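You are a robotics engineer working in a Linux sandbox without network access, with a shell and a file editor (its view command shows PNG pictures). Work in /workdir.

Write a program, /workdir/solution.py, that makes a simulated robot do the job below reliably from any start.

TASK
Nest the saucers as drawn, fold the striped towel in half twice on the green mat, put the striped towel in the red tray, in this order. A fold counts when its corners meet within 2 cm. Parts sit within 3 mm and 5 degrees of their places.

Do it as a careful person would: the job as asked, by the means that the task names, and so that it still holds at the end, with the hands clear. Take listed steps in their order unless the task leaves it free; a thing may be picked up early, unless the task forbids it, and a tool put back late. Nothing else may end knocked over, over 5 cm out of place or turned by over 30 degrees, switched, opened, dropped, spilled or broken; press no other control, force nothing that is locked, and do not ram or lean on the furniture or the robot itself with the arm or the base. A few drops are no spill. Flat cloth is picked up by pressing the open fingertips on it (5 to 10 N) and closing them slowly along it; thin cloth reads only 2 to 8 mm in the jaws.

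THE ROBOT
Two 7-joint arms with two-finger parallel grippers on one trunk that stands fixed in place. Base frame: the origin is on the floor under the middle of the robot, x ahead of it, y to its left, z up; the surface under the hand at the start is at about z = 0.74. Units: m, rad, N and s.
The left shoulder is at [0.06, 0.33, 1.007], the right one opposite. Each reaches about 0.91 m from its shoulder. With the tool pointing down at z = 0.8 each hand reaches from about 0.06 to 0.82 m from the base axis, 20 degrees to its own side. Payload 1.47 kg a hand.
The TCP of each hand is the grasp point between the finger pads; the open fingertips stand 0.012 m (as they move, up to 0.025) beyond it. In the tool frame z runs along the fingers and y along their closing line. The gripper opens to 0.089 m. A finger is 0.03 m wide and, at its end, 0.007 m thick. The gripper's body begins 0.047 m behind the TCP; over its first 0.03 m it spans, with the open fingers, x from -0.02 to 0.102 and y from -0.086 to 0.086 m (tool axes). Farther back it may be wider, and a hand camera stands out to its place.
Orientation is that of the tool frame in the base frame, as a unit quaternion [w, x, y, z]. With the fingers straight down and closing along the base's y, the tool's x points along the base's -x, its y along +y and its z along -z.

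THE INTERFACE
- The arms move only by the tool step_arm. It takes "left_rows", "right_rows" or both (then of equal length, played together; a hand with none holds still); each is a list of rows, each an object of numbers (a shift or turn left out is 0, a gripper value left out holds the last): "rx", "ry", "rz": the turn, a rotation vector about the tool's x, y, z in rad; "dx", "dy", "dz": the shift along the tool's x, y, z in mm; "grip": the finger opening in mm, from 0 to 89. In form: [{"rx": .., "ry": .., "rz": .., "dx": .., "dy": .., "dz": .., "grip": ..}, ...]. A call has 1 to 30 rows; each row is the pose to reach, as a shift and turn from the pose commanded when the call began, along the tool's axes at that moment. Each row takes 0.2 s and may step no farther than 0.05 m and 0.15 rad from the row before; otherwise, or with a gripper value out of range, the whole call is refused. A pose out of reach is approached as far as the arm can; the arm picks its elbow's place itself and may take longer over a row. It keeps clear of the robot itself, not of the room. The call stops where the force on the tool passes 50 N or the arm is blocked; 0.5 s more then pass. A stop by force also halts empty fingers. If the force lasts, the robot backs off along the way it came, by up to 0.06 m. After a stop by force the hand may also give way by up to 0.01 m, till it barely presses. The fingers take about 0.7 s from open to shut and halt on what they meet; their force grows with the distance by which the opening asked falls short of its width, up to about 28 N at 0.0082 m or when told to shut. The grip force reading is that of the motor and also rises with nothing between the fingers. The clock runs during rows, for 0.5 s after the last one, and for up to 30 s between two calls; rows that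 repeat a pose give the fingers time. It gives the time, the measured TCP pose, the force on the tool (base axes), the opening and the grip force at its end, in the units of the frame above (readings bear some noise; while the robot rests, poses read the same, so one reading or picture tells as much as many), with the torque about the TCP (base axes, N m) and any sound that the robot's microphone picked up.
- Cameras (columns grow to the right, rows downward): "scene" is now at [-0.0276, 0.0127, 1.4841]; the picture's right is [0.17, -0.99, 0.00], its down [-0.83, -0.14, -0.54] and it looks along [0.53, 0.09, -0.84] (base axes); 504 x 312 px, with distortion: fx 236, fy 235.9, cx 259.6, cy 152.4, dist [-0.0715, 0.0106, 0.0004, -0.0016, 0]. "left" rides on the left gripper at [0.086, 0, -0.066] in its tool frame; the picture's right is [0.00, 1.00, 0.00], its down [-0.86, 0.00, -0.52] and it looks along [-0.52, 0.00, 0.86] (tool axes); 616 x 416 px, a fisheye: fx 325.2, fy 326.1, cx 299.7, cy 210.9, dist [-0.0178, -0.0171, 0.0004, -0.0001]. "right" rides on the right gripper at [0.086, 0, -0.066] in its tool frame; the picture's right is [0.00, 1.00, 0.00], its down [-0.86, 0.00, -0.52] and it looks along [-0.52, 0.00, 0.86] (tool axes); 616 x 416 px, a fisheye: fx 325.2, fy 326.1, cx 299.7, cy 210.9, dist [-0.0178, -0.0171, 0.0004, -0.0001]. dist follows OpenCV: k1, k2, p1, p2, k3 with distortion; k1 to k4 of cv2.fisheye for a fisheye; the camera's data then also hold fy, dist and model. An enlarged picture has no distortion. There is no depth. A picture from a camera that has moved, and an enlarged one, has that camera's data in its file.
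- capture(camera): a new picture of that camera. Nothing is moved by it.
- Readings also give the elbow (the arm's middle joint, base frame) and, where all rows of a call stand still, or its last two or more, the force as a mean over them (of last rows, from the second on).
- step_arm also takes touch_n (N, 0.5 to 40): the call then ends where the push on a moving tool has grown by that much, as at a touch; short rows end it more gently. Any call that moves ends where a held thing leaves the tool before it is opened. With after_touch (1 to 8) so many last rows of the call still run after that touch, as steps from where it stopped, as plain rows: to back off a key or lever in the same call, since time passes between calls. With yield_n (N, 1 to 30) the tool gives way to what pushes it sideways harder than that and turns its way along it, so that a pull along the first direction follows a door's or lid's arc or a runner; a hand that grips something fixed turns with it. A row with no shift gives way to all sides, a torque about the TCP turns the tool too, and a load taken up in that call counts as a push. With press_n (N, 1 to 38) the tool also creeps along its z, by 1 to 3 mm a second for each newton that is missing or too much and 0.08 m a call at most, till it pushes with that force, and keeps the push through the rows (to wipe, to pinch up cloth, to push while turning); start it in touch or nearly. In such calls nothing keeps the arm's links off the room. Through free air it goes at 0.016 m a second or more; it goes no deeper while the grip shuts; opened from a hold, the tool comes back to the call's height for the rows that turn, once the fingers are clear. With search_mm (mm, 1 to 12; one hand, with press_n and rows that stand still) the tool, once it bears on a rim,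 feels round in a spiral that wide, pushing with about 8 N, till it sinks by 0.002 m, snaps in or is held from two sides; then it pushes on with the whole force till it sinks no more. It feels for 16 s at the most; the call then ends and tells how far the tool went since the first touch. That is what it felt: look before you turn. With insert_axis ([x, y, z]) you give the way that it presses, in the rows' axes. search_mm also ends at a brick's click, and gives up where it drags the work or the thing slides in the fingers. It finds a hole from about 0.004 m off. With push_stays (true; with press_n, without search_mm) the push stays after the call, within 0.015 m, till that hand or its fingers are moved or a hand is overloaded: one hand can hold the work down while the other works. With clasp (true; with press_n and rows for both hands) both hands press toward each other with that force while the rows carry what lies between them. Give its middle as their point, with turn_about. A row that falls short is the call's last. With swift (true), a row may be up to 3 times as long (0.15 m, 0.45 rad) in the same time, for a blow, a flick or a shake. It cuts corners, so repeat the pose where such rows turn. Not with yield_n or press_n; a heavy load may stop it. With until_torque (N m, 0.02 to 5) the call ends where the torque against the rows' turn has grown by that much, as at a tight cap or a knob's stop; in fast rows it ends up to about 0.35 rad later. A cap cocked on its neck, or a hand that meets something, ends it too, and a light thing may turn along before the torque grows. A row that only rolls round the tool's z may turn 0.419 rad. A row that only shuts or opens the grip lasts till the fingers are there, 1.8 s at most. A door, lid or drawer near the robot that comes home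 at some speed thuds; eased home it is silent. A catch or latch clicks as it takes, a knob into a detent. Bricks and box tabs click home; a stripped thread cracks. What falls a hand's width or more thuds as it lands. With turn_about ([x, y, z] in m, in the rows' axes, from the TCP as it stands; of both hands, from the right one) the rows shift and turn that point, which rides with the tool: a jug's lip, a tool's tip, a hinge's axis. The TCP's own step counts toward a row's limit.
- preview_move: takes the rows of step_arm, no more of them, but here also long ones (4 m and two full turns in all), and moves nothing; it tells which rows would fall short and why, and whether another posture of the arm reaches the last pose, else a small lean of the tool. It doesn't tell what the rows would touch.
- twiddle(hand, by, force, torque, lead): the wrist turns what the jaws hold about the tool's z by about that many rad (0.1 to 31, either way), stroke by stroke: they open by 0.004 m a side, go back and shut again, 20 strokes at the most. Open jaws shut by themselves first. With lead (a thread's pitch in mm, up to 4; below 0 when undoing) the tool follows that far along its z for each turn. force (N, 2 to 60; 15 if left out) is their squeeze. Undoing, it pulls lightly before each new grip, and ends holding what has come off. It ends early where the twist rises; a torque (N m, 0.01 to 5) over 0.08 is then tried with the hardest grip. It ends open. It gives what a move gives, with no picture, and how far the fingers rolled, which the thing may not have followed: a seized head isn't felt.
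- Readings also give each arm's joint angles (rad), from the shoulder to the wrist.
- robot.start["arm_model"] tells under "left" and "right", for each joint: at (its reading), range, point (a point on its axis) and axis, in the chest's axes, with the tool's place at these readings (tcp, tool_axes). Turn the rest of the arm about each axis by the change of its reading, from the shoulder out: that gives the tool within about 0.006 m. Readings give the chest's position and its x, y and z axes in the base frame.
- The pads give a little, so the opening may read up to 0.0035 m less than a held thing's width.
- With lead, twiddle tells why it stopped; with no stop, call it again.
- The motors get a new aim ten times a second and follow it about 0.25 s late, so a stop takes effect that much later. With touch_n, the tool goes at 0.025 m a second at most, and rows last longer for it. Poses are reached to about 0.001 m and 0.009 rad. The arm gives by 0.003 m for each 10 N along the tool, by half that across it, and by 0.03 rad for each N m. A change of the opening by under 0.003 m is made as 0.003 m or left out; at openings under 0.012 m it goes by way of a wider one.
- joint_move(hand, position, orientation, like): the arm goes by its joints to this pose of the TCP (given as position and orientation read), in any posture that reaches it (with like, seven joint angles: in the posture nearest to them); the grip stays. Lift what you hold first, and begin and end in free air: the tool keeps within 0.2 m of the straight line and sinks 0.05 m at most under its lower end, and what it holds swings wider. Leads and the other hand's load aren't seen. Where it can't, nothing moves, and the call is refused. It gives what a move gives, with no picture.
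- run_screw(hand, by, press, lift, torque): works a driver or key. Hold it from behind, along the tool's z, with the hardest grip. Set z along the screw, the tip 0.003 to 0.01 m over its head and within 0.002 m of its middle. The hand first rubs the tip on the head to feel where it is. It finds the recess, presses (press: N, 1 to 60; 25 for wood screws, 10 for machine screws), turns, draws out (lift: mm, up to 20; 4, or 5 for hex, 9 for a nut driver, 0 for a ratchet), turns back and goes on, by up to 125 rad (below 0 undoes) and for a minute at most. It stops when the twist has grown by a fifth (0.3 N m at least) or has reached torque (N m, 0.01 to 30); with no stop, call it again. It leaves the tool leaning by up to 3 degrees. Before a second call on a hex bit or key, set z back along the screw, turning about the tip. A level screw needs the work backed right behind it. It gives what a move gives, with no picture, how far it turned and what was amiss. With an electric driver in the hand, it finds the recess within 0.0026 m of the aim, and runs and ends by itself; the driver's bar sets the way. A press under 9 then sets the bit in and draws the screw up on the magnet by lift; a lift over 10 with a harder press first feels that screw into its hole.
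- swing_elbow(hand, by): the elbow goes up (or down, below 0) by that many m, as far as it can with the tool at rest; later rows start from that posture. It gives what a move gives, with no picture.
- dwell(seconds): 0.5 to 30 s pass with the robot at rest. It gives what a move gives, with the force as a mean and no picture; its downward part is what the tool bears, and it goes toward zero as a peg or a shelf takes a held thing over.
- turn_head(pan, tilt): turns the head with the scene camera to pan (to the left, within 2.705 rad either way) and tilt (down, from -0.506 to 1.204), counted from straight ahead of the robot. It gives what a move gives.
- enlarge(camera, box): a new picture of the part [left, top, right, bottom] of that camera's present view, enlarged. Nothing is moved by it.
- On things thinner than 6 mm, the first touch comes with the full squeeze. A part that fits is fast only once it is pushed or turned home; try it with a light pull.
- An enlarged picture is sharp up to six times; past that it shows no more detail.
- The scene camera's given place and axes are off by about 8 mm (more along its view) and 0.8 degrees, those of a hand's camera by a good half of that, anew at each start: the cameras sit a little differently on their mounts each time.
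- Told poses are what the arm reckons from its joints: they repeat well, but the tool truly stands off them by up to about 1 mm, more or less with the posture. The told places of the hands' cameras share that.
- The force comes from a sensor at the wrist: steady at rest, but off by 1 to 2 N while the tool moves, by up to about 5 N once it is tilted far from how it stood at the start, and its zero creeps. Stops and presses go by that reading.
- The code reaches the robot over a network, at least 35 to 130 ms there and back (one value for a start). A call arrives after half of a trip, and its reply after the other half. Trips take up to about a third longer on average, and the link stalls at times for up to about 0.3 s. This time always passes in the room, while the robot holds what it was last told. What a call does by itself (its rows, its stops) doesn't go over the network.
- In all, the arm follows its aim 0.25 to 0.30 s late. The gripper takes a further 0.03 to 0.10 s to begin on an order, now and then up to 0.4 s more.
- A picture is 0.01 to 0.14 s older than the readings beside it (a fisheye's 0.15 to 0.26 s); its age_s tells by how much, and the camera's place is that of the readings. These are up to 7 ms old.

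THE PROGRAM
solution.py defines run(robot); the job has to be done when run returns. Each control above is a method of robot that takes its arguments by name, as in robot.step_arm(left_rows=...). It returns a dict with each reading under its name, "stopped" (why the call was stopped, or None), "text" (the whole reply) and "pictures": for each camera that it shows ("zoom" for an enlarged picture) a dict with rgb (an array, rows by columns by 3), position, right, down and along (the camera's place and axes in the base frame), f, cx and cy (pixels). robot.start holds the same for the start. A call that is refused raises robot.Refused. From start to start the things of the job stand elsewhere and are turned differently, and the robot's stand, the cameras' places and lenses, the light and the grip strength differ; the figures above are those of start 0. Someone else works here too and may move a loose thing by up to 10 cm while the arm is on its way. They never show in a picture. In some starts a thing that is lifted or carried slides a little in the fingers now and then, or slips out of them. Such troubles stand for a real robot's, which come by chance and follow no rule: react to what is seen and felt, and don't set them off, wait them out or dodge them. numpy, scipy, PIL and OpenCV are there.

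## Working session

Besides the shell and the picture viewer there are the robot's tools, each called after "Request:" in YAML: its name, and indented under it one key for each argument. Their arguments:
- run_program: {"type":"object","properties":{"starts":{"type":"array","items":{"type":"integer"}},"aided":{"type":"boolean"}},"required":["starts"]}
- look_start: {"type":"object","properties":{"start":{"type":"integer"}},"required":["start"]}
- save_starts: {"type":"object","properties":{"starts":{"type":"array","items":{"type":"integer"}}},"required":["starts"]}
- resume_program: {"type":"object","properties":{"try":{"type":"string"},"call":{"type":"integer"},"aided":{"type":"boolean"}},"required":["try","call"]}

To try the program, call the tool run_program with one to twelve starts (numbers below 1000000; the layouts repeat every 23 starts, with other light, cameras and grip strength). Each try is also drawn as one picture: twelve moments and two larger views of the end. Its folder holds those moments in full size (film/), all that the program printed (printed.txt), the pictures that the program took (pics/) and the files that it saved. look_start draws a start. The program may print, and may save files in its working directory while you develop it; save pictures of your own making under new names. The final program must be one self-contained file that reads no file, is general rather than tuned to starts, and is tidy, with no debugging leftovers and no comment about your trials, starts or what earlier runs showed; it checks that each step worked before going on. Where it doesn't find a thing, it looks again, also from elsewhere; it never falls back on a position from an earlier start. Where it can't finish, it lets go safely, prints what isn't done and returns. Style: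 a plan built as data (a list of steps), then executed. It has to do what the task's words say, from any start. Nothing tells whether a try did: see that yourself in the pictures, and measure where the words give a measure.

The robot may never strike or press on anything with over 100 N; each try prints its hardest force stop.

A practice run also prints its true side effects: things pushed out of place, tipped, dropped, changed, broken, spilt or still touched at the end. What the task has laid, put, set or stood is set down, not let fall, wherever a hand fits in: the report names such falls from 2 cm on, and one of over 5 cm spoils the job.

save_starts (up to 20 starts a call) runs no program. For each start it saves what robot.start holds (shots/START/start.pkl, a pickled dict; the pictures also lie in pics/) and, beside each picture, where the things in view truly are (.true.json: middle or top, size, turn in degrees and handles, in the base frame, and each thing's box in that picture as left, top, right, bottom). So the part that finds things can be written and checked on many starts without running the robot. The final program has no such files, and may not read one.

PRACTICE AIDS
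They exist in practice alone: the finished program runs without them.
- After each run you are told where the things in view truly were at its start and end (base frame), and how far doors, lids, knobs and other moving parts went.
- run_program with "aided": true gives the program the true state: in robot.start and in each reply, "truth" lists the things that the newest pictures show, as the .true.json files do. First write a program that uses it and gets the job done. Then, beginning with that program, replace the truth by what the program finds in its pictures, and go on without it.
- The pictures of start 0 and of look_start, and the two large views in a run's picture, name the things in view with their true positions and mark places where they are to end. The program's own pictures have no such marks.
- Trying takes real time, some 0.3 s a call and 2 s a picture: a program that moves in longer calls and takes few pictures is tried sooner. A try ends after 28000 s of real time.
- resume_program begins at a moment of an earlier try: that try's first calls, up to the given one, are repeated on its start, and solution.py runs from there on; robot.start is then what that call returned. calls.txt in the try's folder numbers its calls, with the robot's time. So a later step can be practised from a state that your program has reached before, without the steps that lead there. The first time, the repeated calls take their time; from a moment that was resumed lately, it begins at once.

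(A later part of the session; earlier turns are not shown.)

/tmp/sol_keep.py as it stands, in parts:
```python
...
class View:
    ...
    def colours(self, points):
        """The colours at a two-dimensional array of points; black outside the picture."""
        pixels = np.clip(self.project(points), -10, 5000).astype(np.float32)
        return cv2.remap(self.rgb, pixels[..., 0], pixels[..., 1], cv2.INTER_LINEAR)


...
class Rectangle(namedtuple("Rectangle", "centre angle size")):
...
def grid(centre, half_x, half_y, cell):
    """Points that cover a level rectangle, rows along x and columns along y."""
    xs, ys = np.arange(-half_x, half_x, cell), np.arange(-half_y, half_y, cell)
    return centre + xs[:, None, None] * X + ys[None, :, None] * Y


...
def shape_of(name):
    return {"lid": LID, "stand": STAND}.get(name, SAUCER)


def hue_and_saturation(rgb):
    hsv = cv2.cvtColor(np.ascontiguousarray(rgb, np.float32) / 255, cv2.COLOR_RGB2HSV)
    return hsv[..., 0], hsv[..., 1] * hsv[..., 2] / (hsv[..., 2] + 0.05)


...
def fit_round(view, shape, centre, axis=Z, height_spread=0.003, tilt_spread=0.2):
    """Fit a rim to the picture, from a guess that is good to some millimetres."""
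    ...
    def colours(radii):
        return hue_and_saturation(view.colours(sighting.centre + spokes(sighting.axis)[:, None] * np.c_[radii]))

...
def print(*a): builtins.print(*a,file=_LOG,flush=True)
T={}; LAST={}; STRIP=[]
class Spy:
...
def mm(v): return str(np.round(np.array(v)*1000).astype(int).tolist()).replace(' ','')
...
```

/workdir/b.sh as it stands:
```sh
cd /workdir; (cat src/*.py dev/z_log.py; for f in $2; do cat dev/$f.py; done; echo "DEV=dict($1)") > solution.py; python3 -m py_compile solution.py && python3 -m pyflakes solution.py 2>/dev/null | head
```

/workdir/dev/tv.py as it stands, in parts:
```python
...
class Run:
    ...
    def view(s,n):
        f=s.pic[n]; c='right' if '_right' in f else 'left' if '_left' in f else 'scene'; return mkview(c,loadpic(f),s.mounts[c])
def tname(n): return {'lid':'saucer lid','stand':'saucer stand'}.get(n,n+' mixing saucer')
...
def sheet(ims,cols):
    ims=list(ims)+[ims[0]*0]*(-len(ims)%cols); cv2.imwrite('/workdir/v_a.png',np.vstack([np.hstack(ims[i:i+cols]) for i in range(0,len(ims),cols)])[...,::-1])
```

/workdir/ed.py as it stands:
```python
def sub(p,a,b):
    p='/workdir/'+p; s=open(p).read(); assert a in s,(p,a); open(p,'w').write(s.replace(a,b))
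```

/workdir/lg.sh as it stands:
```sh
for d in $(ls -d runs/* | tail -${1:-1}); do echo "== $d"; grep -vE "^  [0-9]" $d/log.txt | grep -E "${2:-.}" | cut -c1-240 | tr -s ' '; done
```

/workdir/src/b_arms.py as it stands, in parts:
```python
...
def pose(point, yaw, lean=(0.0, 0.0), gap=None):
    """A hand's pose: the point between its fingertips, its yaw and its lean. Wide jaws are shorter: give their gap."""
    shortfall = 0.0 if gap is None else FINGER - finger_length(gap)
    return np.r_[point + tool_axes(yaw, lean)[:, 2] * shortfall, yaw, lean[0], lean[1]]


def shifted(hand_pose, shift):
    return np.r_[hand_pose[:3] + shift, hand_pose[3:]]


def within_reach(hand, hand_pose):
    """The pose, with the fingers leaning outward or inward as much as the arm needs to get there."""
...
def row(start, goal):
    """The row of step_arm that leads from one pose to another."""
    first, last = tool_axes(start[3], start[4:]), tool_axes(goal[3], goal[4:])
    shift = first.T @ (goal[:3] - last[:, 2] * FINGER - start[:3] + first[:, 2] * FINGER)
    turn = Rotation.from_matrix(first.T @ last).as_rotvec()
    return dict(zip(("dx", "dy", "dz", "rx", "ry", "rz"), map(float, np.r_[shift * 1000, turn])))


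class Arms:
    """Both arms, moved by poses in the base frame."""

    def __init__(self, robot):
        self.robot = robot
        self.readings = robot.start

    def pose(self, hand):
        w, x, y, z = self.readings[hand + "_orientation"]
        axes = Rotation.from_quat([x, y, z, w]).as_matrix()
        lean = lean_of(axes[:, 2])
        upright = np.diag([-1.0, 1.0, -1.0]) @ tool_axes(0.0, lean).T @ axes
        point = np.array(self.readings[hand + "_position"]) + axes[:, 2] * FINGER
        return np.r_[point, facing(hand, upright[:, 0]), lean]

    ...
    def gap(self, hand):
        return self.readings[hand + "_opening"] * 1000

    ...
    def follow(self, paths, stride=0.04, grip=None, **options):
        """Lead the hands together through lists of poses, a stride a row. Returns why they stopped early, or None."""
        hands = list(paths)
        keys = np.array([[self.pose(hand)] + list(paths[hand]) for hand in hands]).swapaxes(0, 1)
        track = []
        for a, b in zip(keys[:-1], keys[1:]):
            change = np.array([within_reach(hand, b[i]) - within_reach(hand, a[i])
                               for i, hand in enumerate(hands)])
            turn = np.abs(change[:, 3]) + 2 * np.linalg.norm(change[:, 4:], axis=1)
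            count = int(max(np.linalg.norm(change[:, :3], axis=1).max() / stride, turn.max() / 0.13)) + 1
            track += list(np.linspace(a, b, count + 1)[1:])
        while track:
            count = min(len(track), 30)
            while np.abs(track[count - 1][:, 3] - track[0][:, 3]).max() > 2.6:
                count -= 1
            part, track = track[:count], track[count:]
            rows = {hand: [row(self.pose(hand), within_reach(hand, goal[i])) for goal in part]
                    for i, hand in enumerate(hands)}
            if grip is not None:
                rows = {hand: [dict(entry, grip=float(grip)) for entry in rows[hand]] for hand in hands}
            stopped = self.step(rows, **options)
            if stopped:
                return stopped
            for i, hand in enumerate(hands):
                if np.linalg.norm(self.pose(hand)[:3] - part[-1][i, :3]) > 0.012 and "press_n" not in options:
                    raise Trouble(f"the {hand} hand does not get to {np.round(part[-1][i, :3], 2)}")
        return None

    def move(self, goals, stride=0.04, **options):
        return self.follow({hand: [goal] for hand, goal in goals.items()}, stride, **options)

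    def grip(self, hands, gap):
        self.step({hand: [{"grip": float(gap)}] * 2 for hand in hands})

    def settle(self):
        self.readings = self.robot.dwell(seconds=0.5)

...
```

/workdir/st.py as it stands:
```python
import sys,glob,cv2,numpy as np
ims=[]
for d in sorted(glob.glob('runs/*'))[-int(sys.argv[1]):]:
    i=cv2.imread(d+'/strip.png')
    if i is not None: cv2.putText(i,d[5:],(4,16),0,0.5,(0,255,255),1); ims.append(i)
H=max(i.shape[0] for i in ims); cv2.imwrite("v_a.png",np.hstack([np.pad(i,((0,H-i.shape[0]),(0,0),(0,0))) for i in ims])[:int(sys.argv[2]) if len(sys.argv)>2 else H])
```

```bash
cd /workdir; python3 - <<'E'
from ed import sub
f='src/b_arms.py'
sub(f,'''        track = []
        for a, b in zip(keys[:-1], keys[1:]):
            change = np.array([within_reach(hand, b[i]) - within_reach(hand, a[i])
                               for i, hand in enumerate(hands)])
            turn = np.abs(change[:, 3]) + 2 * np.linalg.norm(change[:, 4:], axis=1)
            count = int(max(np.linalg.norm(change[:, :3], axis=1).max() / stride, turn.max() / 0.13)) + 1
            track += list(np.linspace(a, b, count + 1)[1:])
        while track:
''','''        track = [keys[0]]
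        for a, b in zip(keys[:-1], keys[1:]):
            for goal in in_rows(a, b, stride):
                track += in_rows(track[-1], np.array([within_reach(*pair) for pair in zip(hands, goal)]), stride)
        track = track[1:]
        while track:
''')
sub(f,'''            rows = {hand: [row(self.pose(hand), within_reach(hand, goal[i])) for goal in part]
                    for i, hand in enumerate(hands)}
''','''            rows = {hand: [row(self.pose(hand), goal[i]) for goal in part] for i, hand in enumerate(hands)}
''')
sub(f,'''class Arms:
''','''def in_rows(starts, goals, stride):
    """The way from one pose for each hand to another, in steps that are short enough for a row."""
    change = goals - starts
    turn = np.abs(change[:, 3]) + 1.2 * np.linalg.norm(change[:, 4:], axis=1)
    count = int(max(np.linalg.norm(change[:, :3], axis=1).max() / stride, turn.max() / 0.13)) + 1
    return list(np.linspace(starts, goals, count + 1)[1:])


class Arms:
''')
E
sh b.sh "leaflet=1,only='nest'"
```

```text
(no output)
```

Request:
run_program:
  starts: [24,11,13,15,16]
  aided: true

```text
start 24: the program ran to its end; ended at 358 s after 278 calls; force stops 0; side effects: none; picture: runs/096_start24/film.png
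truly, at the start (base frame, m): blue mixing saucer middle [0.231, -0.316, 0.753], turned -13.0 degrees; green mixing saucer middle [0.455, -0.285, 0.755], turned 105.0 degrees; yellow mixing saucer middle [0.34, -0.238, 0.755], turned 95.0 degrees; orange mixing saucer middle [0.46, -0.416, 0.753], turned -90.0 degrees; red mixing saucer middle [0.369, -0.353, 0.755], turned -90.0 degrees; saucer lid middle [0.236, -0.207, 0.76], turned 65.0 degrees; striped towel middle [0.358, 0.366, 0.742], its own corners [[0.52, 0.555, 0.735], [0.222, 0.567, 0.712], [0.204, 0.164, 0.742], [0.504, 0.158, 0.744]], 98% lying open; green mat top [0.425, 0.05, 0.74], turned -90.0 degrees; linen tray top [0.625, 0.425, 0.744], turned -90.0 degrees; saucer stand middle [0.555, -0.257, 0.753], turned -90.0 degrees; saucer board middle [0.425, -0.305, 0.743], turned -90.0 degrees; red tray middle [0.625, 0.425, 0.752], turned -90.0 degrees
truly, at the end (base frame, m): blue mixing saucer middle [0.559, -0.256, 0.764], turned -13.0 degrees; green mixing saucer middle [0.56, -0.256, 0.778], turned 43.0 degrees; yellow mixing saucer middle [0.561, -0.256, 0.791], turned 100.0 degrees; orange mixing saucer middle [0.561, -0.255, 0.805], turned -89.0 degrees; red mixing saucer middle [0.561, -0.256, 0.818], turned -91.0 degrees; saucer lid middle [0.56, -0.256, 0.835], turned 64.0 degrees; striped towel middle [0.358, 0.366, 0.742], its own corners [[0.52, 0.555, 0.735], [0.222, 0.567, 0.712], [0.204, 0.164, 0.742], [0.504, 0.158, 0.744]], 98% lying open; green mat top [0.425, 0.05, 0.74], turned -90.0 degrees; linen tray top [0.625, 0.425, 0.744], turned -90.0 degrees; saucer stand middle [0.558, -0.256, 0.753], turned -90.0 degrees; saucer board middle [0.425, -0.305, 0.743], turned -90.0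 degrees; red tray middle [0.625, 0.425, 0.752], turned -90.0 degrees

start 11: the program ran to its end; ended at 241 s after 183 calls; force stops 0; side effects: none; picture: runs/096_start11/film.png
truly, at the start (base frame, m): blue mixing saucer middle [0.276, -0.332, 0.755], turned -94.0 degrees; green mixing saucer middle [0.455, -0.153, 0.755], turned -150.0 degrees; yellow mixing saucer middle [0.358, -0.188, 0.755], turned -47.0 degrees; orange mixing saucer middle [0.546, -0.342, 0.755], turned 48.0 degrees; red mixing saucer middle [0.369, -0.303, 0.755], turned -90.0 degrees; saucer lid middle [0.252, -0.2, 0.76], turned 147.0 degrees; striped towel middle [0.317, 0.437, 0.736], its own corners [[0.423, 0.619, 0.666], [0.179, 0.617, 0.678], [0.212, 0.206, 0.742], [0.505, 0.268, 0.744]], 92% lying open; green mat top [0.425, 0.1, 0.74], turned -90.0 degrees; linen tray top [0.625, 0.475, 0.744], turned -90.0 degrees; saucer stand middle [0.555, -0.207, 0.753], turned -90.0 degrees; saucer board middle [0.425, -0.255, 0.743], turned -90.0 degrees; red tray middle [0.625, 0.475, 0.752], turned -90.0 degrees
truly, at the end (base frame, m): blue mixing saucer middle [0.556, -0.208, 0.764], turned -10.0 degrees; green mixing saucer middle [0.557, -0.207, 0.778], turned -150.0 degrees; yellow mixing saucer middle [0.558, -0.207, 0.791], turned -47.0 degrees; orange mixing saucer middle [0.557, -0.207, 0.805], turned 174.0 degrees; red mixing saucer middle [0.557, -0.207, 0.818], turned -146.0 degrees; saucer lid middle [0.556, -0.207, 0.835], turned -160.0 degrees; striped towel middle [0.317, 0.437, 0.736], its own corners [[0.423, 0.619, 0.666], [0.179, 0.617, 0.678], [0.212, 0.206, 0.742], [0.505, 0.268, 0.744]], 92% lying open; green mat top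 [0.425, 0.1, 0.74], turned -90.0 degrees; linen tray top [0.625, 0.475, 0.744], turned -90.0 degrees; saucer stand middle [0.555, -0.207, 0.753], turned -90.0 degrees; saucer board middle [0.425, -0.255, 0.743], turned -90.0 degrees; red tray middle [0.625, 0.475, 0.752], turned -90.0 degrees

start 13: the program ran to its end; ended at 232 s after 171 calls; force stops 0; side effects: none; picture: runs/096_start13/film.png
truly, at the start (base frame, m): blue mixing saucer middle [0.266, -0.488, 0.755], turned 103.0 degrees; green mixing saucer middle [0.461, -0.361, 0.755], turned -27.0 degrees; yellow mixing saucer middle [0.363, -0.389, 0.755], turned -35.0 degrees; orange mixing saucer middle [0.503, -0.523, 0.755], turned -64.0 degrees; red mixing saucer middle [0.362, -0.537, 0.755], turned 153.0 degrees; saucer lid middle [0.233, -0.381, 0.759], turned 87.0 degrees; striped towel middle [0.342, 0.168, 0.742], its own corners [[0.518, 0.355, 0.773], [0.231, 0.402, 0.741], [0.17, -0.015, 0.727], [0.462, -0.058, 0.744]], 100% lying open; green mat top [0.425, -0.1, 0.74], turned -90.0 degrees; linen tray top [0.625, 0.275, 0.744], turned -90.0 degrees; saucer stand middle [0.555, -0.407, 0.753], turned -90.0 degrees; saucer board middle [0.425, -0.455, 0.743], turned -90.0 degrees; red tray middle [0.625, 0.275, 0.752], turned -90.0 degrees
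truly, at the end (base frame, m): blue mixing saucer middle [0.555, -0.408, 0.764], turned -131.0 degrees; green mixing saucer middle [0.556, -0.407, 0.778], turned -28.0 degrees; yellow mixing saucer middle [0.556, -0.407, 0.791], turned -35.0 degrees; orange mixing saucer middle [0.556, -0.407, 0.805], turned 84.0 degrees; red mixing saucer middle [0.556, -0.407, 0.818], turned 153.0 degrees; saucer lid middle [0.555, -0.408, 0.835], turned 88.0 degrees; striped towel middle [0.342, 0.168, 0.742], its own corners [[0.518, 0.355, 0.773], [0.231, 0.402, 0.741], [0.17, -0.015, 0.727], [0.462, -0.058, 0.744]], 100% lying open; green mat top [0.425, -0.1, 0.74], turned -90.0 degrees; linen tray top [0.625, 0.275, 0.744], turned -90.0 degrees; saucer stand middle [0.555, -0.407, 0.753], turned -90.0 degrees; saucer board middle [0.425, -0.455, 0.743], turned -90.0 degrees; red tray middle [0.625, 0.275, 0.752], turned -90.0 degrees

start 15: the program ran to its end; ended at 206 s after 169 calls; force stops 0; side effects: none; picture: runs/096_start15/film.png
truly, at the start (base frame, m): blue mixing saucer middle [0.28, -0.353, 0.755], turned -90.0 degrees; green mixing saucer middle [0.458, -0.257, 0.755], turned -90.0 degrees; yellow mixing saucer middle [0.352, -0.147, 0.749], turned 42.0 degrees; orange mixing saucer middle [0.46, -0.387, 0.755], turned 145.0 degrees; red mixing saucer middle [0.363, -0.389, 0.755], turned -152.0 degrees; saucer lid middle [0.229, -0.264, 0.759], turned 40.0 degrees; striped towel middle [0.315, 0.424, 0.729], its own corners [[0.485, 0.562, 0.659], [0.187, 0.557, 0.635], [0.176, 0.24, 0.701], [0.448, 0.217, 0.744]], 80% lying open; green mat top [0.425, 0.05, 0.74], turned -90.0 degrees; linen tray top [0.625, 0.425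, 0.744], turned -90.0 degrees; saucer stand middle [0.555, -0.257, 0.753], turned -90.0 degrees; saucer board middle [0.425, -0.305, 0.743], turned -90.0 degrees; red tray middle [0.625, 0.425, 0.752], turned -90.0 degrees
truly, at the end (base frame, m): blue mixing saucer middle [0.556, -0.257, 0.764], turned 4.0 degrees; green mixing saucer middle [0.557, -0.257, 0.778], turned -142.0 degrees; yellow mixing saucer middle [0.557, -0.257, 0.791], turned 41.0 degrees; orange mixing saucer middle [0.557, -0.257, 0.805], turned 168.0 degrees; red mixing saucer middle [0.557, -0.257, 0.818], turned -151.0 degrees; saucer lid middle [0.556, -0.257, 0.835], turned 40.0 degrees; striped towel middle [0.315, 0.424, 0.729], its own corners [[0.485, 0.562, 0.659], [0.187, 0.557, 0.635], [0.176, 0.24, 0.701], [0.448, 0.217, 0.744]], 80% lying open; green mat top [0.425, 0.05, 0.74], turned -90.0 degrees; linen tray top [0.625, 0.425, 0.744], turned -90.0 degrees; saucer stand middle [0.555, -0.257, 0.753], turned -90.0 degrees; saucer board middle [0.425, -0.305, 0.743], turned -90.0 degrees; red tray middle [0.625, 0.425, 0.752], turned -90.0 degrees

start 16: the program ran to its end; ended at 68 s after 56 calls; force stops 0; side effects: none; picture: runs/096_start16/film.png
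truly, at the start (base frame, m): blue mixing saucer middle [0.305, -0.49, 0.755], turned -26.0 degrees; green mixing saucer middle [0.493, -0.38, 0.755], turned -81.0 degrees; yellow mixing saucer middle [0.419, -0.407, 0.755], turned -90.0 degrees; orange mixing saucer middle [0.572, -0.557, 0.755], turned -55.0 degrees; red mixing saucer middle [0.409, -0.552, 0.755], turned -113.0 degrees; saucer lid middle [0.278, -0.36, 0.758], turned -167.0 degrees; striped towel middle [0.35, 0.249, 0.733], its own corners [[0.507, 0.409, 0.679], [0.214, 0.419, 0.673], [0.23, 0.05, 0.696], [0.495, 0.044, 0.744]], 83% lying open; green mat top [0.475, -0.1, 0.74], turned -90.0 degrees; linen tray top [0.675, 0.275, 0.744], turned -90.0 degrees; saucer board middle [0.475, -0.455, 0.743], turned -90.0 degrees; saucer stand middle [0.605, -0.407, 0.753], turned -90.0 degrees
truly, at the end (base frame, m): blue mixing saucer middle [0.606, -0.407, 0.764], turned -27.0 degrees; green mixing saucer middle [0.493, -0.38, 0.755], turned -81.0 degrees; yellow mixing saucer middle [0.419, -0.407, 0.755], turned -90.0 degrees; orange mixing saucer middle [0.572, -0.557, 0.755], turned -55.0 degrees; red mixing saucer middle [0.409, -0.552, 0.755], turned -113.0 degrees; saucer lid middle [0.278, -0.36, 0.758], turned -167.0 degrees; striped towel middle [0.35, 0.249, 0.733], its own corners [[0.507, 0.409, 0.679], [0.214, 0.419, 0.673], [0.23, 0.05, 0.696], [0.495, 0.044, 0.744]], 83% lying open; green mat top [0.475, -0.1, 0.74], turned -90.0 degrees; linen tray top [0.675, 0.275, 0.744], turned -90.0 degrees; saucer board middle [0.475, -0.455, 0.743], turned -90.0 degrees; saucer stand middle [0.605, -0.407, 0.753], turned -90.0 degrees; red tray middle [0.675, 0.275, 0.752], turned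 -90.0 degrees
```

```bash
cd /workdir; sh lg.sh 5 "^(nest|R pressed|STACK|CRASH|Not|Done|.*#|R touch False|R.*NONE)"; python3 st.py 5
```

```text
== runs/096_start11
nest the blue part: the blue part has left the fingers
nest the red part: the red part is not between the fingers
Done.
STACK [2,2] ['[1,-1,11]0', '[2,0,25]0', '[3,0,38]0', '[2,0,52]0', '[2,0,65]0', '[1,0,82]0']
== runs/096_start13
Done.
STACK [1,2] ['[0,-1,11]0', '[1,0,25]0', '[1,0,38]0', '[1,0,52]0', '[1,0,65]0', '[0,-1,82]0']
== runs/096_start15
Done.
STACK [1,1] ['[1,0,11]0', '[2,0,25]0', '[2,0,38]0', '[2,0,52]0', '[2,0,65]0', '[1,0,82]0']
== runs/096_start16
nest the green part: the green part is not in sight
nest the green part: the green part is not in sight
nest the green part: the green part is not in sight
nest the green part: the green part is not in sight
nest the green part: the green part is not in sight
Not done: nest the green part; nest the yellow part; nest the orange part; nest the red part; nest the lid part
STACK [1,1] ['[1,0,11]0', '[-112,27,2]0', '[-186,0,2]0', '[-33,-150,2]15', '[-196,-145,2]0', '[-327,47,5]10']
== runs/096_start24
 # 30 right hand out of reach, approached as far as the arm can: row 1 (row 1: the arm would meet the robot's body; short by 0.01 m and 0.0 rad)
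nest the blue part: the right hand does not get to [ 0.2 -0.3 0.8]
 # 41 right hand out of reach, approached as far as the arm can: row 1 (row 1: the arm would meet the robot's body; short by 0.009 m and 0.0 rad)
nest the blue part: the right hand does not get to [ 0.2 -0.3 0.8]
nest the yellow part: the yellow part does not sit in its place
nest the yellow part: the yellow part does not sit in its place
nest the orange part: the orange part does not sit in its place
 # 238 right hand out of reach, approached as far as the arm can: row 1 (row 1: the arm would meet the robot's body; short by 0.007 m and 0.0 rad)
nest the lid part: the right hand does not get to [ 0.2 -0.2 0.8]
Done.
STACK [2,2] ['[1,0,11]0', '[2,0,25]0', '[3,0,38]0', '[3,1,52]0', '[3,0,65]0', '[2,0,82]0']
```

View /workdir/v_a.png

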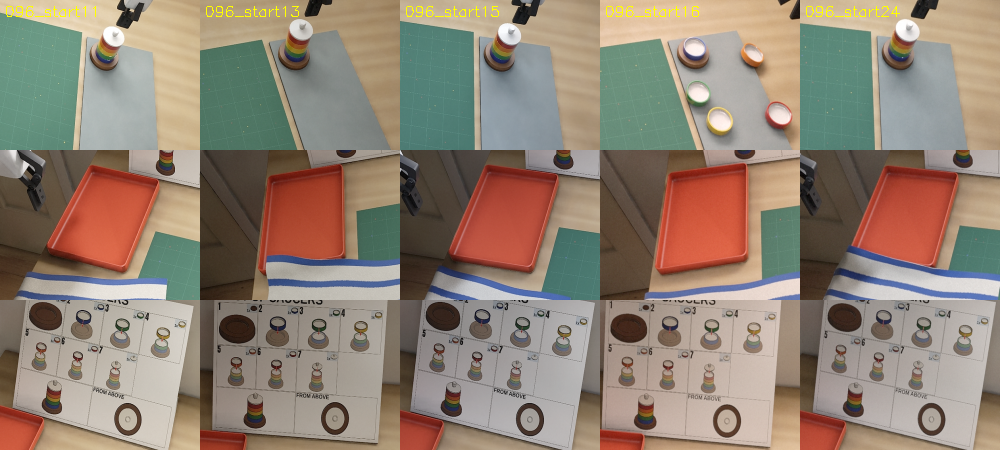

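```bash
cd /workdir; grep -vE "^  [0-9]" runs/096_start24/log.txt | cut -c1-120 | tr -s ' ' | sed -n 1,75p | grep -v "#"; grep -E "^  (2[89]|30|31|4[01]|23[6-8]) " runs/096_start24/log.txt | cut -c1-120; cat > dev/t_bias.py <<'E'
exec(open('/workdir/dev/tv.py').read())
import re
out=[]
for d in sorted(glob.glob('runs/089*')+glob.glob('runs/09[156]*')):
    log=open(d+'/log.txt').read().split('\n')
    if not any(' held [' in l for l in log): continue
    R=Run(d)
    for i,l in enumerate(log):
        m=re.match(r'R (\d+) held',l)
        if not m: continue
        n=int(m.group(1)); name=[x for x in log[:i] if x.startswith('STEP')][-1].split()[4]; below=log[i+1].split()[2]
        v=R.view(n); T=R.truth[n]
        if tname(name) not in T or tname(below) not in T: continue
        es=[]
        for nm in (name,below):
            t=T[tname(nm)]; c=np.array(t['centre'])+Z*(shape_of(nm).rim-t['size'][2]/2)
            s=fit_round(v,shape_of(nm),c) if nm==name else fit_round(v,shape_of(nm),c,height_spread=0.002,tilt_spread=0.03)
            ty=v.told_axes[:,0]; tx=np.cross(ty,-Z); e=(s.centre-c)*1000; es.append([e@tx,e@ty,e[2]])
        out.append((d[-7:],name,es))
for key in sorted({o[0] for o in out}):
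    a=np.array([o[2] for o in out if o[0]==key and o[1]!='lid']); 
    if len(a): print(key,len(a),'held',a[:,0].mean(0),'stack',a[:,1].mean(0),'diff',(a[:,1]-a[:,0]).mean(0))
for nm in ('blue','green','yellow','orange','red','lid'):
    a=np.array([o[2] for o in out if o[1]==nm]); print(nm,len(a),(a[:,1]-a[:,0]).mean(0),(a[:,1]-a[:,0]).std(0),'z',a[:,0,2].mean().round(1),a[:,1,2].mean().round(1))
E
python3 dev/t_bias.py
```

```text
STEP 0 survey the table t=0
C mat [425,50] [ 0.3 -0.4] {'right': array([ 6.4, 2.4, 0.4, -0.2, 0.4, -0.2]), 'scene': array([-3.4, 10.3, 0.1, -0.4
STEP 20 nest the blue part t=28
R 25 stand sup 0.93 tilt 0.1/0 err [1.2 0.4 0.3]
R 28 blue sup 1.00 tilt 11.2/11 err [ 2.7 -0.2 1.2]
nest the blue part: the right hand does not get to [ 0.2 -0.3 0.8]
STEP 32 nest the blue part t=47
R 36 stand sup 0.93 tilt 0.1/0 err [0.9 0.5 0.3]
R 39 blue sup 1.00 tilt 11.4/11 err [ 2.6 -0.2 1.2]
nest the blue part: the right hand does not get to [ 0.2 -0.3 0.8]
STEP 43 nest the blue part t=63
R 47 stand sup 0.94 tilt 0.4/0 err [0.9 0.2 0.3]
R 50 blue sup 1.00 tilt 11.4/11 err [ 2.4 -0.3 1.1]
R 62 blue sup 0.94 tilt 0.8/0 err [ 0.6 1.1 -0. ]
R 71 held [ 0.4 0.9 -12.3] [-0.3 -0.2]
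R 71 stand sup 1.00 tilt 0.8/0 err [0.9 0.7 0.1]
R touch True [0.5 0.4 1. ]
R 78 blue sup 0.97 tilt 0.8/0 err [0.4 1.2 0.9]
STEP 78 nest the green part t=111
R 85 green sup 1.00 tilt 1.0/0 err [ 0.2 0.7 -0.1]
R 94 held [ 0.2 1.1 -13.7] [ 0.2 -0. ]
R 94 blue sup 1.00 tilt 0.6/0 err [0.5 0.9 0.3]
R touch True [0.2 0.3 0.9]
R 101 green sup 0.94 tilt 1.1/0 err [0.6 0.8 0.8]
STEP 101 nest the yellow part t=141
R 107 yellow sup 0.93 tilt 0.7/0 err [ 1.2 0.1 -1.2]
R 116 held [ 0.5 0.9 -13.4] [-0.1 -0.1]
R 116 green sup 1.00 tilt 0.6/0 err [0.4 0.5 0.2]
R touch True [ 0.5 0.4 -0.2]
R 123 yellow sup 0.99 tilt 10.4/10 err [-0.2 0.3 -2. ]
nest the yellow part: the yellow part does not sit in its place
STEP 125 nest the yellow part t=171
R 129 yellow sup 0.99 tilt 10.3/10 err [-0.1 0.4 -1.8]
R 138 held [ 0.6 0.7 -12.2] [-2.2 -2.4]
R 138 green sup 1.00 tilt 0.7/0 err [ 1.1 0.5 -0. ]
R touch True [ 0.4 0.4 -0.7]
R 145 yellow sup 0.92 tilt 4.1/4 err [ 0.6 -0.2 -1.5]
nest the yellow part: the yellow part does not sit in its place
STEP 147 nest the yellow part t=197
R 151 yellow sup 0.94 tilt 3.9/4 err [ 0.7 -0.2 -1.2]
R 160 held [ 0.2 0.7 -14.1] [-0.2 -2.5]
R 160 green sup 1.00 tilt 0.5/0 err [ 0.9 -0. 0.1]
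R touch True [ 0.6 -0.3 -0.6]
R 167 yellow sup 0.94 tilt 0.6/0 err [ 1.1 -0.4 -0.9]
STEP 167 nest the orange part t=220
R 173 orange sup 0.93 tilt 10.6/11 err [ 1.1 0.8 -0.3]
R 182 held [ 0. 0.9 -13.2] [ 0.1 -0.1]
R 182 yellow sup 1.00 tilt 0.7/0 err [ 1.2 -0. -0.7]
R touch True [-0.2 -0. 1. ]
R 189 orange sup 0.92 tilt 11.9/13 err [ 1.1 0.6 -0.6]
nest the orange part: the orange part does not sit in its place
STEP 190 nest the orange part t=249
R 194 orange sup 0.89 tilt 12.3/13 err [ 1.1 0.6 -0.2]
R 203 held [ -0.8 1.1 -10.9] [0. 0.2]
R 203 yellow sup 1.00 tilt 0.7/0 err [ 1. 0.1 -0.5]
R touch True [ 0.5 -0.1 0.5]
R 210 orange sup 0.94 tilt 0.7/0 err [ 0.5 -0.2 -1. ]
STEP 210 nest the red part t=272
R 215 red sup 0.92 tilt 1.2/0 err [1.1 0.7 0.4]
R 224 held [ -0.2 0.9 -12.4] [ 0.1 -0.1]
R 224 orange sup 1.00 tilt 0.6/0 err [ 0.5 0. -1. ]
R touch True [ 0.9 -0.4 0.8]
R 231 red sup 0.93 tilt 1.0/0 err [0.8 0.6 0.2]
STEP 231 nest the lid part t=298
R 236 lid sup 0.96 tilt 12.4/15 err [4.7 1.4 1.4]
nest the lid part: the right hand does not get to [ 0.2 -0.2 0.8]
STEP 241 nest the lid part t=315
R 245 lid sup 1.00 tilt 12.3/15 err [4.9 1.4 1.4]
R 257 lid sup 1.00 tilt 0.8/0 err [1.3 2.2 1.9]
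R 266 held [-2.4 1.4 10.9] [2.9 0.7]
R 266 red sup 1.00 tilt 0.3/0 err [0.7 0.1 0.1]
R touch True [-0.1 0.2 -0.4]
  29 t43.0 right [0.23, -0.3158, 0.8032] F [0.1, 0.1, 0.1] op 0.0759 0.1 j [0.424, -0.223] 
  30 t43.8 right [0.2301, -0.3157, 0.8035] F [0.0, -0.1, 0.1] op 0.0759 0.1 j [0.421, -0.223] 
  31 t45.2 right [0.2299, -0.3159, 0.894] F [0.1, -0.1, -0.1] op 0.0759 0.0 j [0.305, -0.229] 
  40 t58.7 right [0.2303, -0.3159, 0.8033] F [0.0, -0.3, 0.2] op 0.0759 0.1 j [0.407, -0.22] 
  41 t59.5 right [0.2302, -0.3158, 0.8024] F [-0.1, -0.1, 0.2] op 0.0759 0.1 j [0.407, -0.222] 
  237 t308.6 right [0.2298, -0.203, 0.8213] F [0.3, -0.1, 0.0] op 0.04 0.0 j [0.412, 0.017] 
  238 t309.4 right [0.23, -0.2032, 0.82] F [0.3, -0.4, 0.3] op 0.04 0.2 j [0.41, 0.016] 
_start3 6 held [ 0.18  0.09 -0.94] stack [ 0.1   0.71 -1.21] diff [-0.08  0.62 -0.27]
_start4 5 held [ 0.55 -0.54  0.32] stack [ 0.04 -0.68  0.15] diff [-0.52 -0.15 -0.17]
_start5 5 held [0.96 1.14 0.21] stack [ 0.36  0.94 -0.17] diff [-0.6  -0.2  -0.38]
_start6 5 held [-0.49  0.07 -0.16] stack [-0.99  0.46 -0.37] diff [-0.5   0.39 -0.21]
start11 5 held [ 0.13 -0.46  0.38] stack [ 0.06  0.04 -0.04] diff [-0.08  0.5  -0.42]
start13 5 held [0.22 0.36 0.07] stack [-0.14  0.47 -0.05] diff [-0.37  0.12 -0.12]
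start14 10 held [ 0.78  1.12 -0.12] stack [ 0.29  0.92 -0.38] diff [-0.5  -0.2  -0.26]
start15 5 held [-0.69  0.31 -0.33] stack [-0.93  0.52 -0.45] diff [-0.24  0.21 -0.13]
start16 1 held [-1.03 -0.13  0.27] stack [-1.36  1.01  0.04] diff [-0.33  1.14 -0.23]
start24 8 held [ 0.71  0.68 -0.29] stack [ 0.3   0.9  -0.19] diff [-0.41  0.22  0.09]
blue 11 [-0.73  0.36 -0.28] [0.47 0.49 0.33] z 0.3 -0.0
green 10 [-0.64  0.02 -0.16] [0.56 0.29 0.31] z 0.5 0.3
yellow 12 [0.11 0.18 0.78] [0.48 0.48 0.37] z -0.7 0.1
orange 11 [-0.13  0.16 -0.27] [0.4  0.51 0.29] z -0.4 -0.6
red 11 [-0.55  0.08 -1.14] [0.67 0.76 0.46] z -0.2 -1.3
lid 9 [-2.71 -0.12  0.79] [0.43 0.56 0.61] z -0.6 0.2
```

```bash
cd /workdir; grep -E "^  (11[7-9]|12[0-2]|18[3-8]) " runs/096_start24/log.txt | cut -c1-150; python3 - <<'E'
exec(open('dev/tv.py').read())
R=Run('runs/096_start24'); ims=[]
for n in (116,123,182,189): ims.append(R.view(n).rgb.astype(np.uint8)[60:400,130:500])
for n in (116,123,138,145,182,189):
    print(n,[(k[:3],np.round((np.array(t['centre'])-[0.555,-0.257,0.75])*1000).tolist(),t.get('tilt')) for k,t in R.truth[n].items() if 'saucer' in k and np.hypot(*(np.array(t['centre'])[:2]-[0.555,-0.257]))<0.02])
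R=Run('runs/096_start16'); n=[k for k in R.pic if 'zoom' in R.pic[k]][2]; v=R.view(n)
ims.append(cv2.resize(v.rgb.astype(np.uint8),(370,340)))
c=np.array([0.493,-0.38,0.764]); P=grid(c,0.04,0.04,0.0015); rgb=v.colours(P); h,s=hue_and_saturation(rgb)
print(n,h[27,4:14],s[27,4:30],rgb[27,20:24])
ims.append(cv2.resize(rgb.astype(np.uint8),(370,340),interpolation=cv2.INTER_NEAREST))
sheet(ims,3)
E
grep -A6 "STEP.*green" runs/096_start16/log.txt | head -12 | cut -c1-140
```

```text
  117 t160.9 right [0.5555, -0.2561, 0.8229] F [0.2, -0.3, -0.1] op 0.0576 28.0 j [0.154, -1.349] 
  118 t161.7 right [0.5548, -0.2576, 0.821] F [0.2, 0.0, -0.2] op 0.0576 28.1 j [0.152, -1.342] 
  119 t163.8 right [0.5557, -0.2565, 0.811] F [0.4, -0.2, 0.7] op 0.0576 28.0 j [0.15, -1.337] stopped in row 8 (right hand): the force on the tool ch
  120 t165.1 right [0.5556, -0.2564, 0.8109] F [0.3, -0.1, 0.2] op 0.0757 0.0 j [0.15, -1.337] 
  121 t166.6 right [0.5551, -0.2568, 0.8841] F [0.4, -0.2, 0.4] op 0.0757 0.1 j [0.164, -1.361] 
  183 t239.6 right [0.5596, -0.255, 0.836] F [0.4, -0.4, -0.4] op 0.0581 28.2 j [0.086, -1.37] 
  184 t240.4 right [0.5583, -0.2553, 0.8327] F [0.3, -0.4, -0.4] op 0.0581 28.4 j [0.086, -1.368] 
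  185 t242.3 right [0.5589, -0.2551, 0.8246] F [0.7, -0.4, 0.2] op 0.0581 28.0 j [0.086, -1.367] stopped in row 7 (right hand): the force on the tool 
  186 t243.5 right [0.5589, -0.2551, 0.8245] F [0.5, -0.1, -0.1] op 0.0759 0.1 j [0.086, -1.367] 
  187 t244.9 right [0.5588, -0.2554, 0.8979] F [0.2, -0.2, -0.1] op 0.0759 0.0 j [0.094, -1.377] 
116 [('blu', [1.0, 0.0, 14.0], 0), ('gre', [0.0, 0.0, 28.0], 0), ('sau', [0.0, 0.0, 3.0], 0)]
123 [('blu', [-1.0, 1.0, 14.0], 0), ('gre', [-2.0, 1.0, 28.0], 0), ('yel', [-7.0, 1.0, 44.0], 10), ('sau', [0.0, 0.0, 3.0], 0)]
138 [('blu', [-2.0, 1.0, 14.0], 0), ('gre', [-3.0, 1.0, 28.0], 0), ('sau', [-1.0, 0.0, 3.0], 0)]
145 [('blu', [3.0, 1.0, 14.0], 0), ('gre', [4.0, 1.0, 28.0], 0), ('yel', [6.0, 1.0, 43.0], 4), ('sau', [2.0, 1.0, 3.0], 0)]
182 [('blu', [3.0, 1.0, 14.0], 0), ('gre', [4.0, 2.0, 28.0], 0), ('yel', [4.0, 2.0, 41.0], 0), ('sau', [2.0, 1.0, 3.0], 0)]
189 [('blu', [3.0, 1.0, 14.0], 0), ('gre', [3.0, 1.0, 28.0], 0), ('yel', [4.0, 1.0, 41.0], 0), ('ora', [10.0, 1.0, 57.0], 13), ('sau', [2.0, 1.0, 3.0], 0)]
47 [ 47.36  66.09  99.02 107.07 105.71  98.    77.97  49.16  29.09  21.8 ] [0.04 0.05 0.09 0.15 0.21 0.22 0.16 0.12 0.12 0.11 0.12 0.12 0.12 0.12 0.12 0.12 0.12 0.12 0.11 0.11 0.11 0.11 0.11 0.11 0.11 0.11] [[222.45 201.83 194.42]
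 [225.91 205.66 198.23]
 [227.21 207.2  200.66]
 [228.9  207.91 201.43]]
STEP 44 nest the green part t=60
  45 t61.5 right [0.605, -0.4077, 0.8947] F [0.2, -0.1, -0.5] op 0.076 0.0 j [-0.007, -1.681] 
  46 t64.3 right [0.4009, -0.5007, 1.0032] F [0.1, -0.2, -0.1] op 0.076 0.1 j [-0.155, -1.96] 
nest the green part: the green part is not in sight
STEP 47 nest the green part t=64
nest the green part: the green part is not in sight
STEP 48 nest the green part t=64
nest the green part: the green part is not in sight
STEP 49 nest the green part t=64
nest the green part: the green part is not in sight
STEP 50 nest the green part t=64
nest the green part: the green part is not in sight
```

View /workdir/v_a.png

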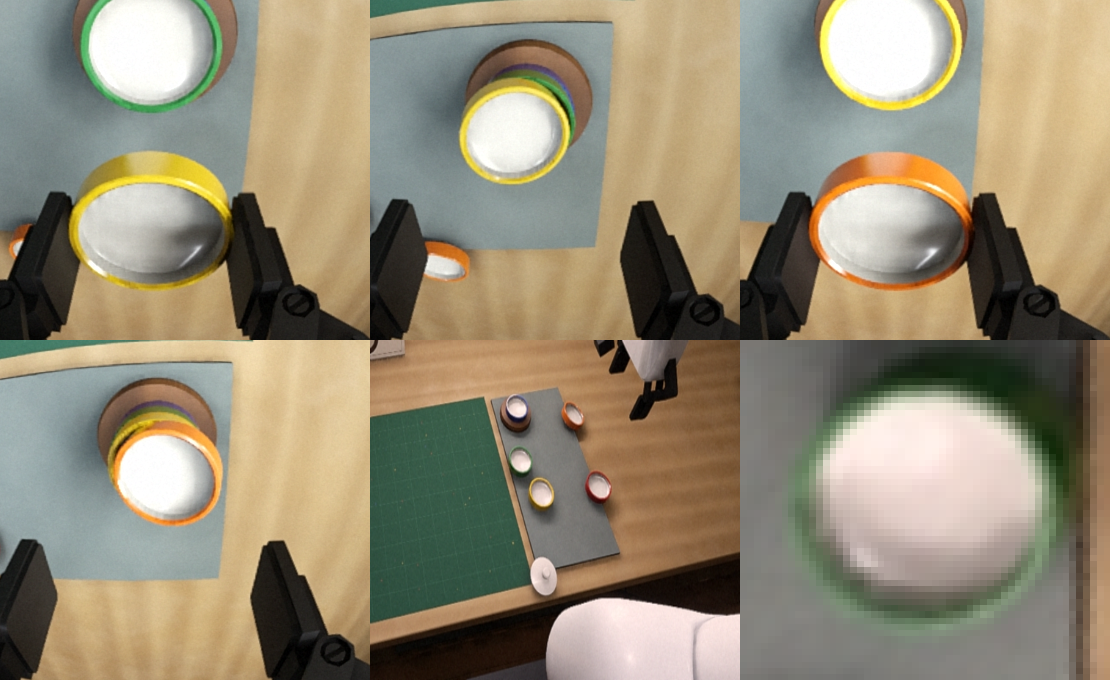

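```bash
cd /workdir; cat > dev/p1.py <<'E'
def run(robot):
    spy=Spy(robot); a=Arms(spy)
    def tr(tag):
        r=spy.capture(camera='right'); print('R',tag,a.gap('right').__round__(1),a.readings['right_finger_force'],a.readings['right_ft_force'],[(t['name'][:3],mm(np.array(t['centre'])-[0.555,-0.257,0.75]),t.get('tilt')) for t in r['truth'] if 'saucer' in t['name'] and np.hypot(*(np.array(t['centre'])[:2]-[0.555,-0.257]))<0.02])
    a.settle(); tr('start')
    for g in (52,55.2,58.4,61.6,65,76): a.grip(['right'],g); tr(g)
E
sh b.sh "" p1
```

```text
(no output)
```

Request:
resume_program:
  try: "096_start24"
  call: 119
  aided: true

```text
start 24: the program ran to its end; ended at 172 s after 14 calls; force stops 0; side effects: none; picture: runs/097_start24/film.png
truly, at the start (base frame, m): blue mixing saucer middle [0.231, -0.316, 0.753], turned -13.0 degrees; green mixing saucer middle [0.455, -0.285, 0.755], turned 105.0 degrees; yellow mixing saucer middle [0.34, -0.238, 0.755], turned 95.0 degrees; orange mixing saucer middle [0.46, -0.416, 0.753], turned -90.0 degrees; red mixing saucer middle [0.369, -0.353, 0.755], turned -90.0 degrees; saucer lid middle [0.236, -0.207, 0.76], turned 65.0 degrees; striped towel middle [0.358, 0.366, 0.742], its own corners [[0.52, 0.555, 0.735], [0.222, 0.567, 0.712], [0.204, 0.164, 0.742], [0.504, 0.158, 0.744]], 98% lying open; green mat top [0.425, 0.05, 0.74], turned -90.0 degrees; linen tray top [0.625, 0.425, 0.744], turned -90.0 degrees; saucer stand middle [0.555, -0.257, 0.753], turned -90.0 degrees; saucer board middle [0.425, -0.305, 0.743], turned -90.0 degrees; red tray middle [0.625, 0.425, 0.752], turned -90.0 degrees
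truly, at the end (base frame, m): blue mixing saucer middle [0.554, -0.256, 0.764], turned -14.0 degrees; green mixing saucer middle [0.553, -0.256, 0.778], turned 41.0 degrees; yellow mixing saucer middle [0.554, -0.256, 0.791], turned 97.0 degrees; orange mixing saucer middle [0.46, -0.416, 0.753], turned -90.0 degrees; red mixing saucer middle [0.369, -0.353, 0.755], turned -90.0 degrees; saucer lid middle [0.236, -0.207, 0.76], turned 65.0 degrees; striped towel middle [0.358, 0.366, 0.742], its own corners [[0.52, 0.555, 0.735], [0.222, 0.567, 0.712], [0.204, 0.164, 0.742], [0.504, 0.158, 0.744]], 98% lying open; green mat top [0.425, 0.05, 0.74], turned -90.0 degrees; linen tray top [0.625, 0.425, 0.744], turned -90.0 degrees; saucer stand middle [0.555, -0.257, 0.753], turned -90.0 degrees; saucer board middle [0.425, -0.305, 0.743], turned -90.0 degrees; red tray middle [0.625, 0.425, 0.752], turned -90.0 degrees
```

```bash
cd /workdir; d=$(ls -d runs/* | tail -1); grep ^R $d/log.txt | cut -c1-170; python3 - <<E
import cv2,glob,numpy as np
fs=sorted(glob.glob('$d/pics/*right.png'))[-7:]
cv2.imwrite('v_a.png',np.vstack([np.hstack([cv2.resize(cv2.imread(f)[220:400,160:440],None,fx=2,fy=2) for f in fs[i:j]]) for i,j in ((0,2),(3,5))]))
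E
```

```text
R start 57.6 28.2 [0.5, -0.4, 0.2] [('blu', '[1,0,14]', 0), ('gre', '[0,0,28]', 0), ('yel', '[0,1,42]', 1), ('sau', '[0,0,3]', 0)]
R 52 57.6 17.7 [0.3, -0.5, 0.4] [('blu', '[1,0,14]', 0), ('gre', '[0,0,28]', 0), ('yel', '[0,1,42]', 1), ('sau', '[0,0,3]', 0)]
R 55.2 57.6 16.9 [0.5, -0.2, 0.1] [('blu', '[1,0,14]', 0), ('gre', '[0,0,28]', 0), ('yel', '[0,1,42]', 1), ('sau', '[0,0,3]', 0)]
R 58.4 58.3 0.3 [0.2, -0.1, 0.4] [('blu', '[-1,1,14]', 0), ('gre', '[-2,1,28]', 0), ('yel', '[-1,1,41]', 0), ('sau', '[0,0,3]', 0)]
R 61.6 61.6 0.1 [0.4, -0.2, 0.0] [('blu', '[-1,1,14]', 0), ('gre', '[-2,1,28]', 0), ('yel', '[-1,1,41]', 0), ('sau', '[0,0,3]', 0)]
R 65 64.5 0.1 [0.2, -0.1, 0.1] [('blu', '[-1,1,14]', 0), ('gre', '[-2,1,28]', 0), ('yel', '[-1,1,41]', 0), ('sau', '[0,0,3]', 0)]
R 76 75.7 0.0 [0.4, 0.0, 0.1] [('blu', '[-1,1,14]', 0), ('gre', '[-2,1,28]', 0), ('yel', '[-1,1,41]', 0), ('sau', '[0,0,3]', 0)]
```

View /workdir/v_a.png

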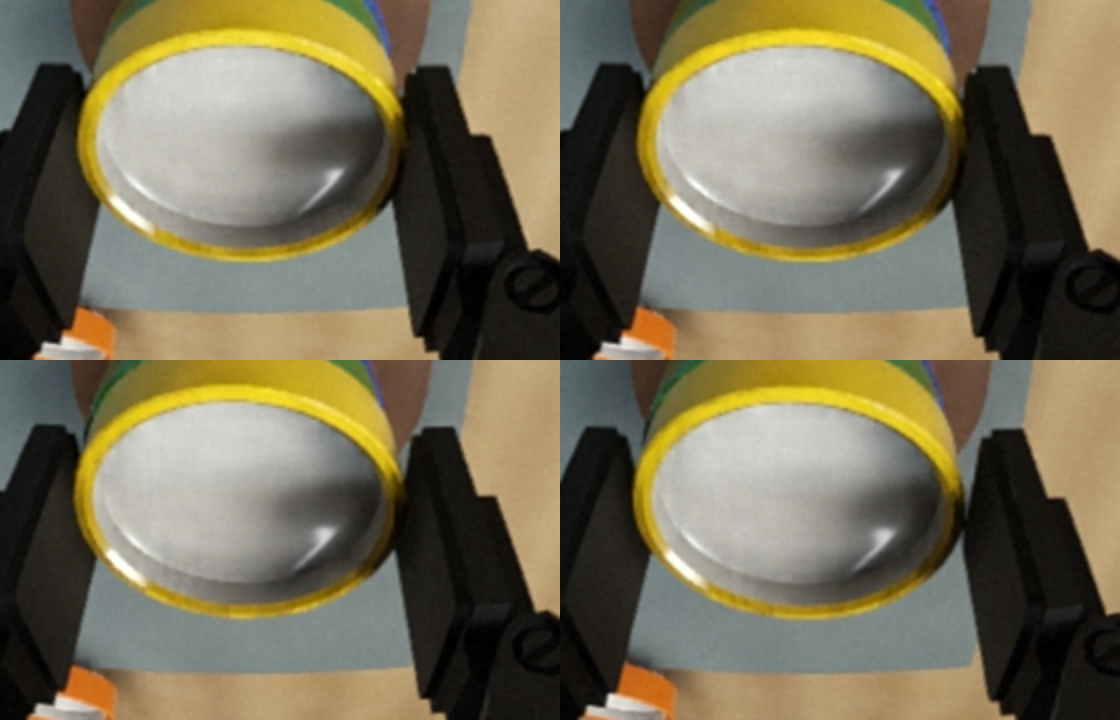

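```bash
cd /workdir; cat > dev/p1.py <<'E'
def run(robot):
    spy=Spy(robot); a=Arms(spy)
    def tr():
        r=spy.capture(camera='right'); t={t['name'][:3]+t['name'][-3:]:t for t in r['truth']}
        return np.array([t[k]['centre'][0]*1000-555 for k in ('sauand','blucer','grecer','yelcer')]+[t['yelcer']['tilt']])
    p0=a.pose('right')
    for k in range(21):
        v='BCA'[k%3]; b=tr(); g=a.gap('right'); fs=[a.readings['right_finger_force']]
        for q in {'A':[],'B':[g-0.3,g+2.9],'C':[52,g+0.8]}[v]: a.grip(['right'],q); fs+=[(round(a.gap('right')-g,1),a.readings['right_finger_force'])]
        a.grip(['right'],76); c=tr(); print('R',v,round(g,1),fs,b,c-b)
        if c[4]>3: break
        a.move({'right':shifted(p0,X*(c[3]/1000-0.0003))}); a.grip(['right'],45)
E
sh b.sh "" p1
```

```text
(no output)
```

Request:
resume_program:
  try: "096_start24"
  call: 119
  aided: true

```text
start 24: the program ran to its end; ended at 258 s after 112 calls; force stops 0; side effects: none; picture: runs/098_start24/film.png
truly, at the start (base frame, m): blue mixing saucer middle [0.231, -0.316, 0.753], turned -13.0 degrees; green mixing saucer middle [0.455, -0.285, 0.755], turned 105.0 degrees; yellow mixing saucer middle [0.34, -0.238, 0.755], turned 95.0 degrees; orange mixing saucer middle [0.46, -0.416, 0.753], turned -90.0 degrees; red mixing saucer middle [0.369, -0.353, 0.755], turned -90.0 degrees; saucer lid middle [0.236, -0.207, 0.76], turned 65.0 degrees; striped towel middle [0.358, 0.366, 0.742], its own corners [[0.52, 0.555, 0.735], [0.222, 0.567, 0.712], [0.204, 0.164, 0.742], [0.504, 0.158, 0.744]], 98% lying open; green mat top [0.425, 0.05, 0.74], turned -90.0 degrees; linen tray top [0.625, 0.425, 0.744], turned -90.0 degrees; saucer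 stand middle [0.555, -0.257, 0.753], turned -90.0 degrees; saucer board middle [0.425, -0.305, 0.743], turned -90.0 degrees; red tray middle [0.625, 0.425, 0.752], turned -90.0 degrees
truly, at the end (base frame, m): blue mixing saucer middle [0.558, -0.256, 0.764], turned -11.0 degrees; green mixing saucer middle [0.557, -0.256, 0.778], turned 45.0 degrees; yellow mixing saucer middle [0.554, -0.256, 0.793], turned 98.0 degrees; orange mixing saucer middle [0.46, -0.416, 0.753], turned -90.0 degrees; red mixing saucer middle [0.369, -0.353, 0.755], turned -90.0 degrees; saucer lid middle [0.236, -0.207, 0.76], turned 65.0 degrees; striped towel middle [0.358, 0.366, 0.742], its own corners [[0.52, 0.555, 0.735], [0.222, 0.567, 0.712], [0.204, 0.164, 0.742], [0.504, 0.158, 0.744]], 98% lying open; green mat top [0.425, 0.05, 0.74], turned -90.0 degrees; linen tray top [0.625, 0.425, 0.744], turned -90.0 degrees; saucer stand middle [0.559, -0.257, 0.753], turned -90.0 degrees; saucer board middle [0.425, -0.305, 0.743], turned -90.0 degrees; red tray middle [0.625, 0.425, 0.752], turned -90.0 degrees
```

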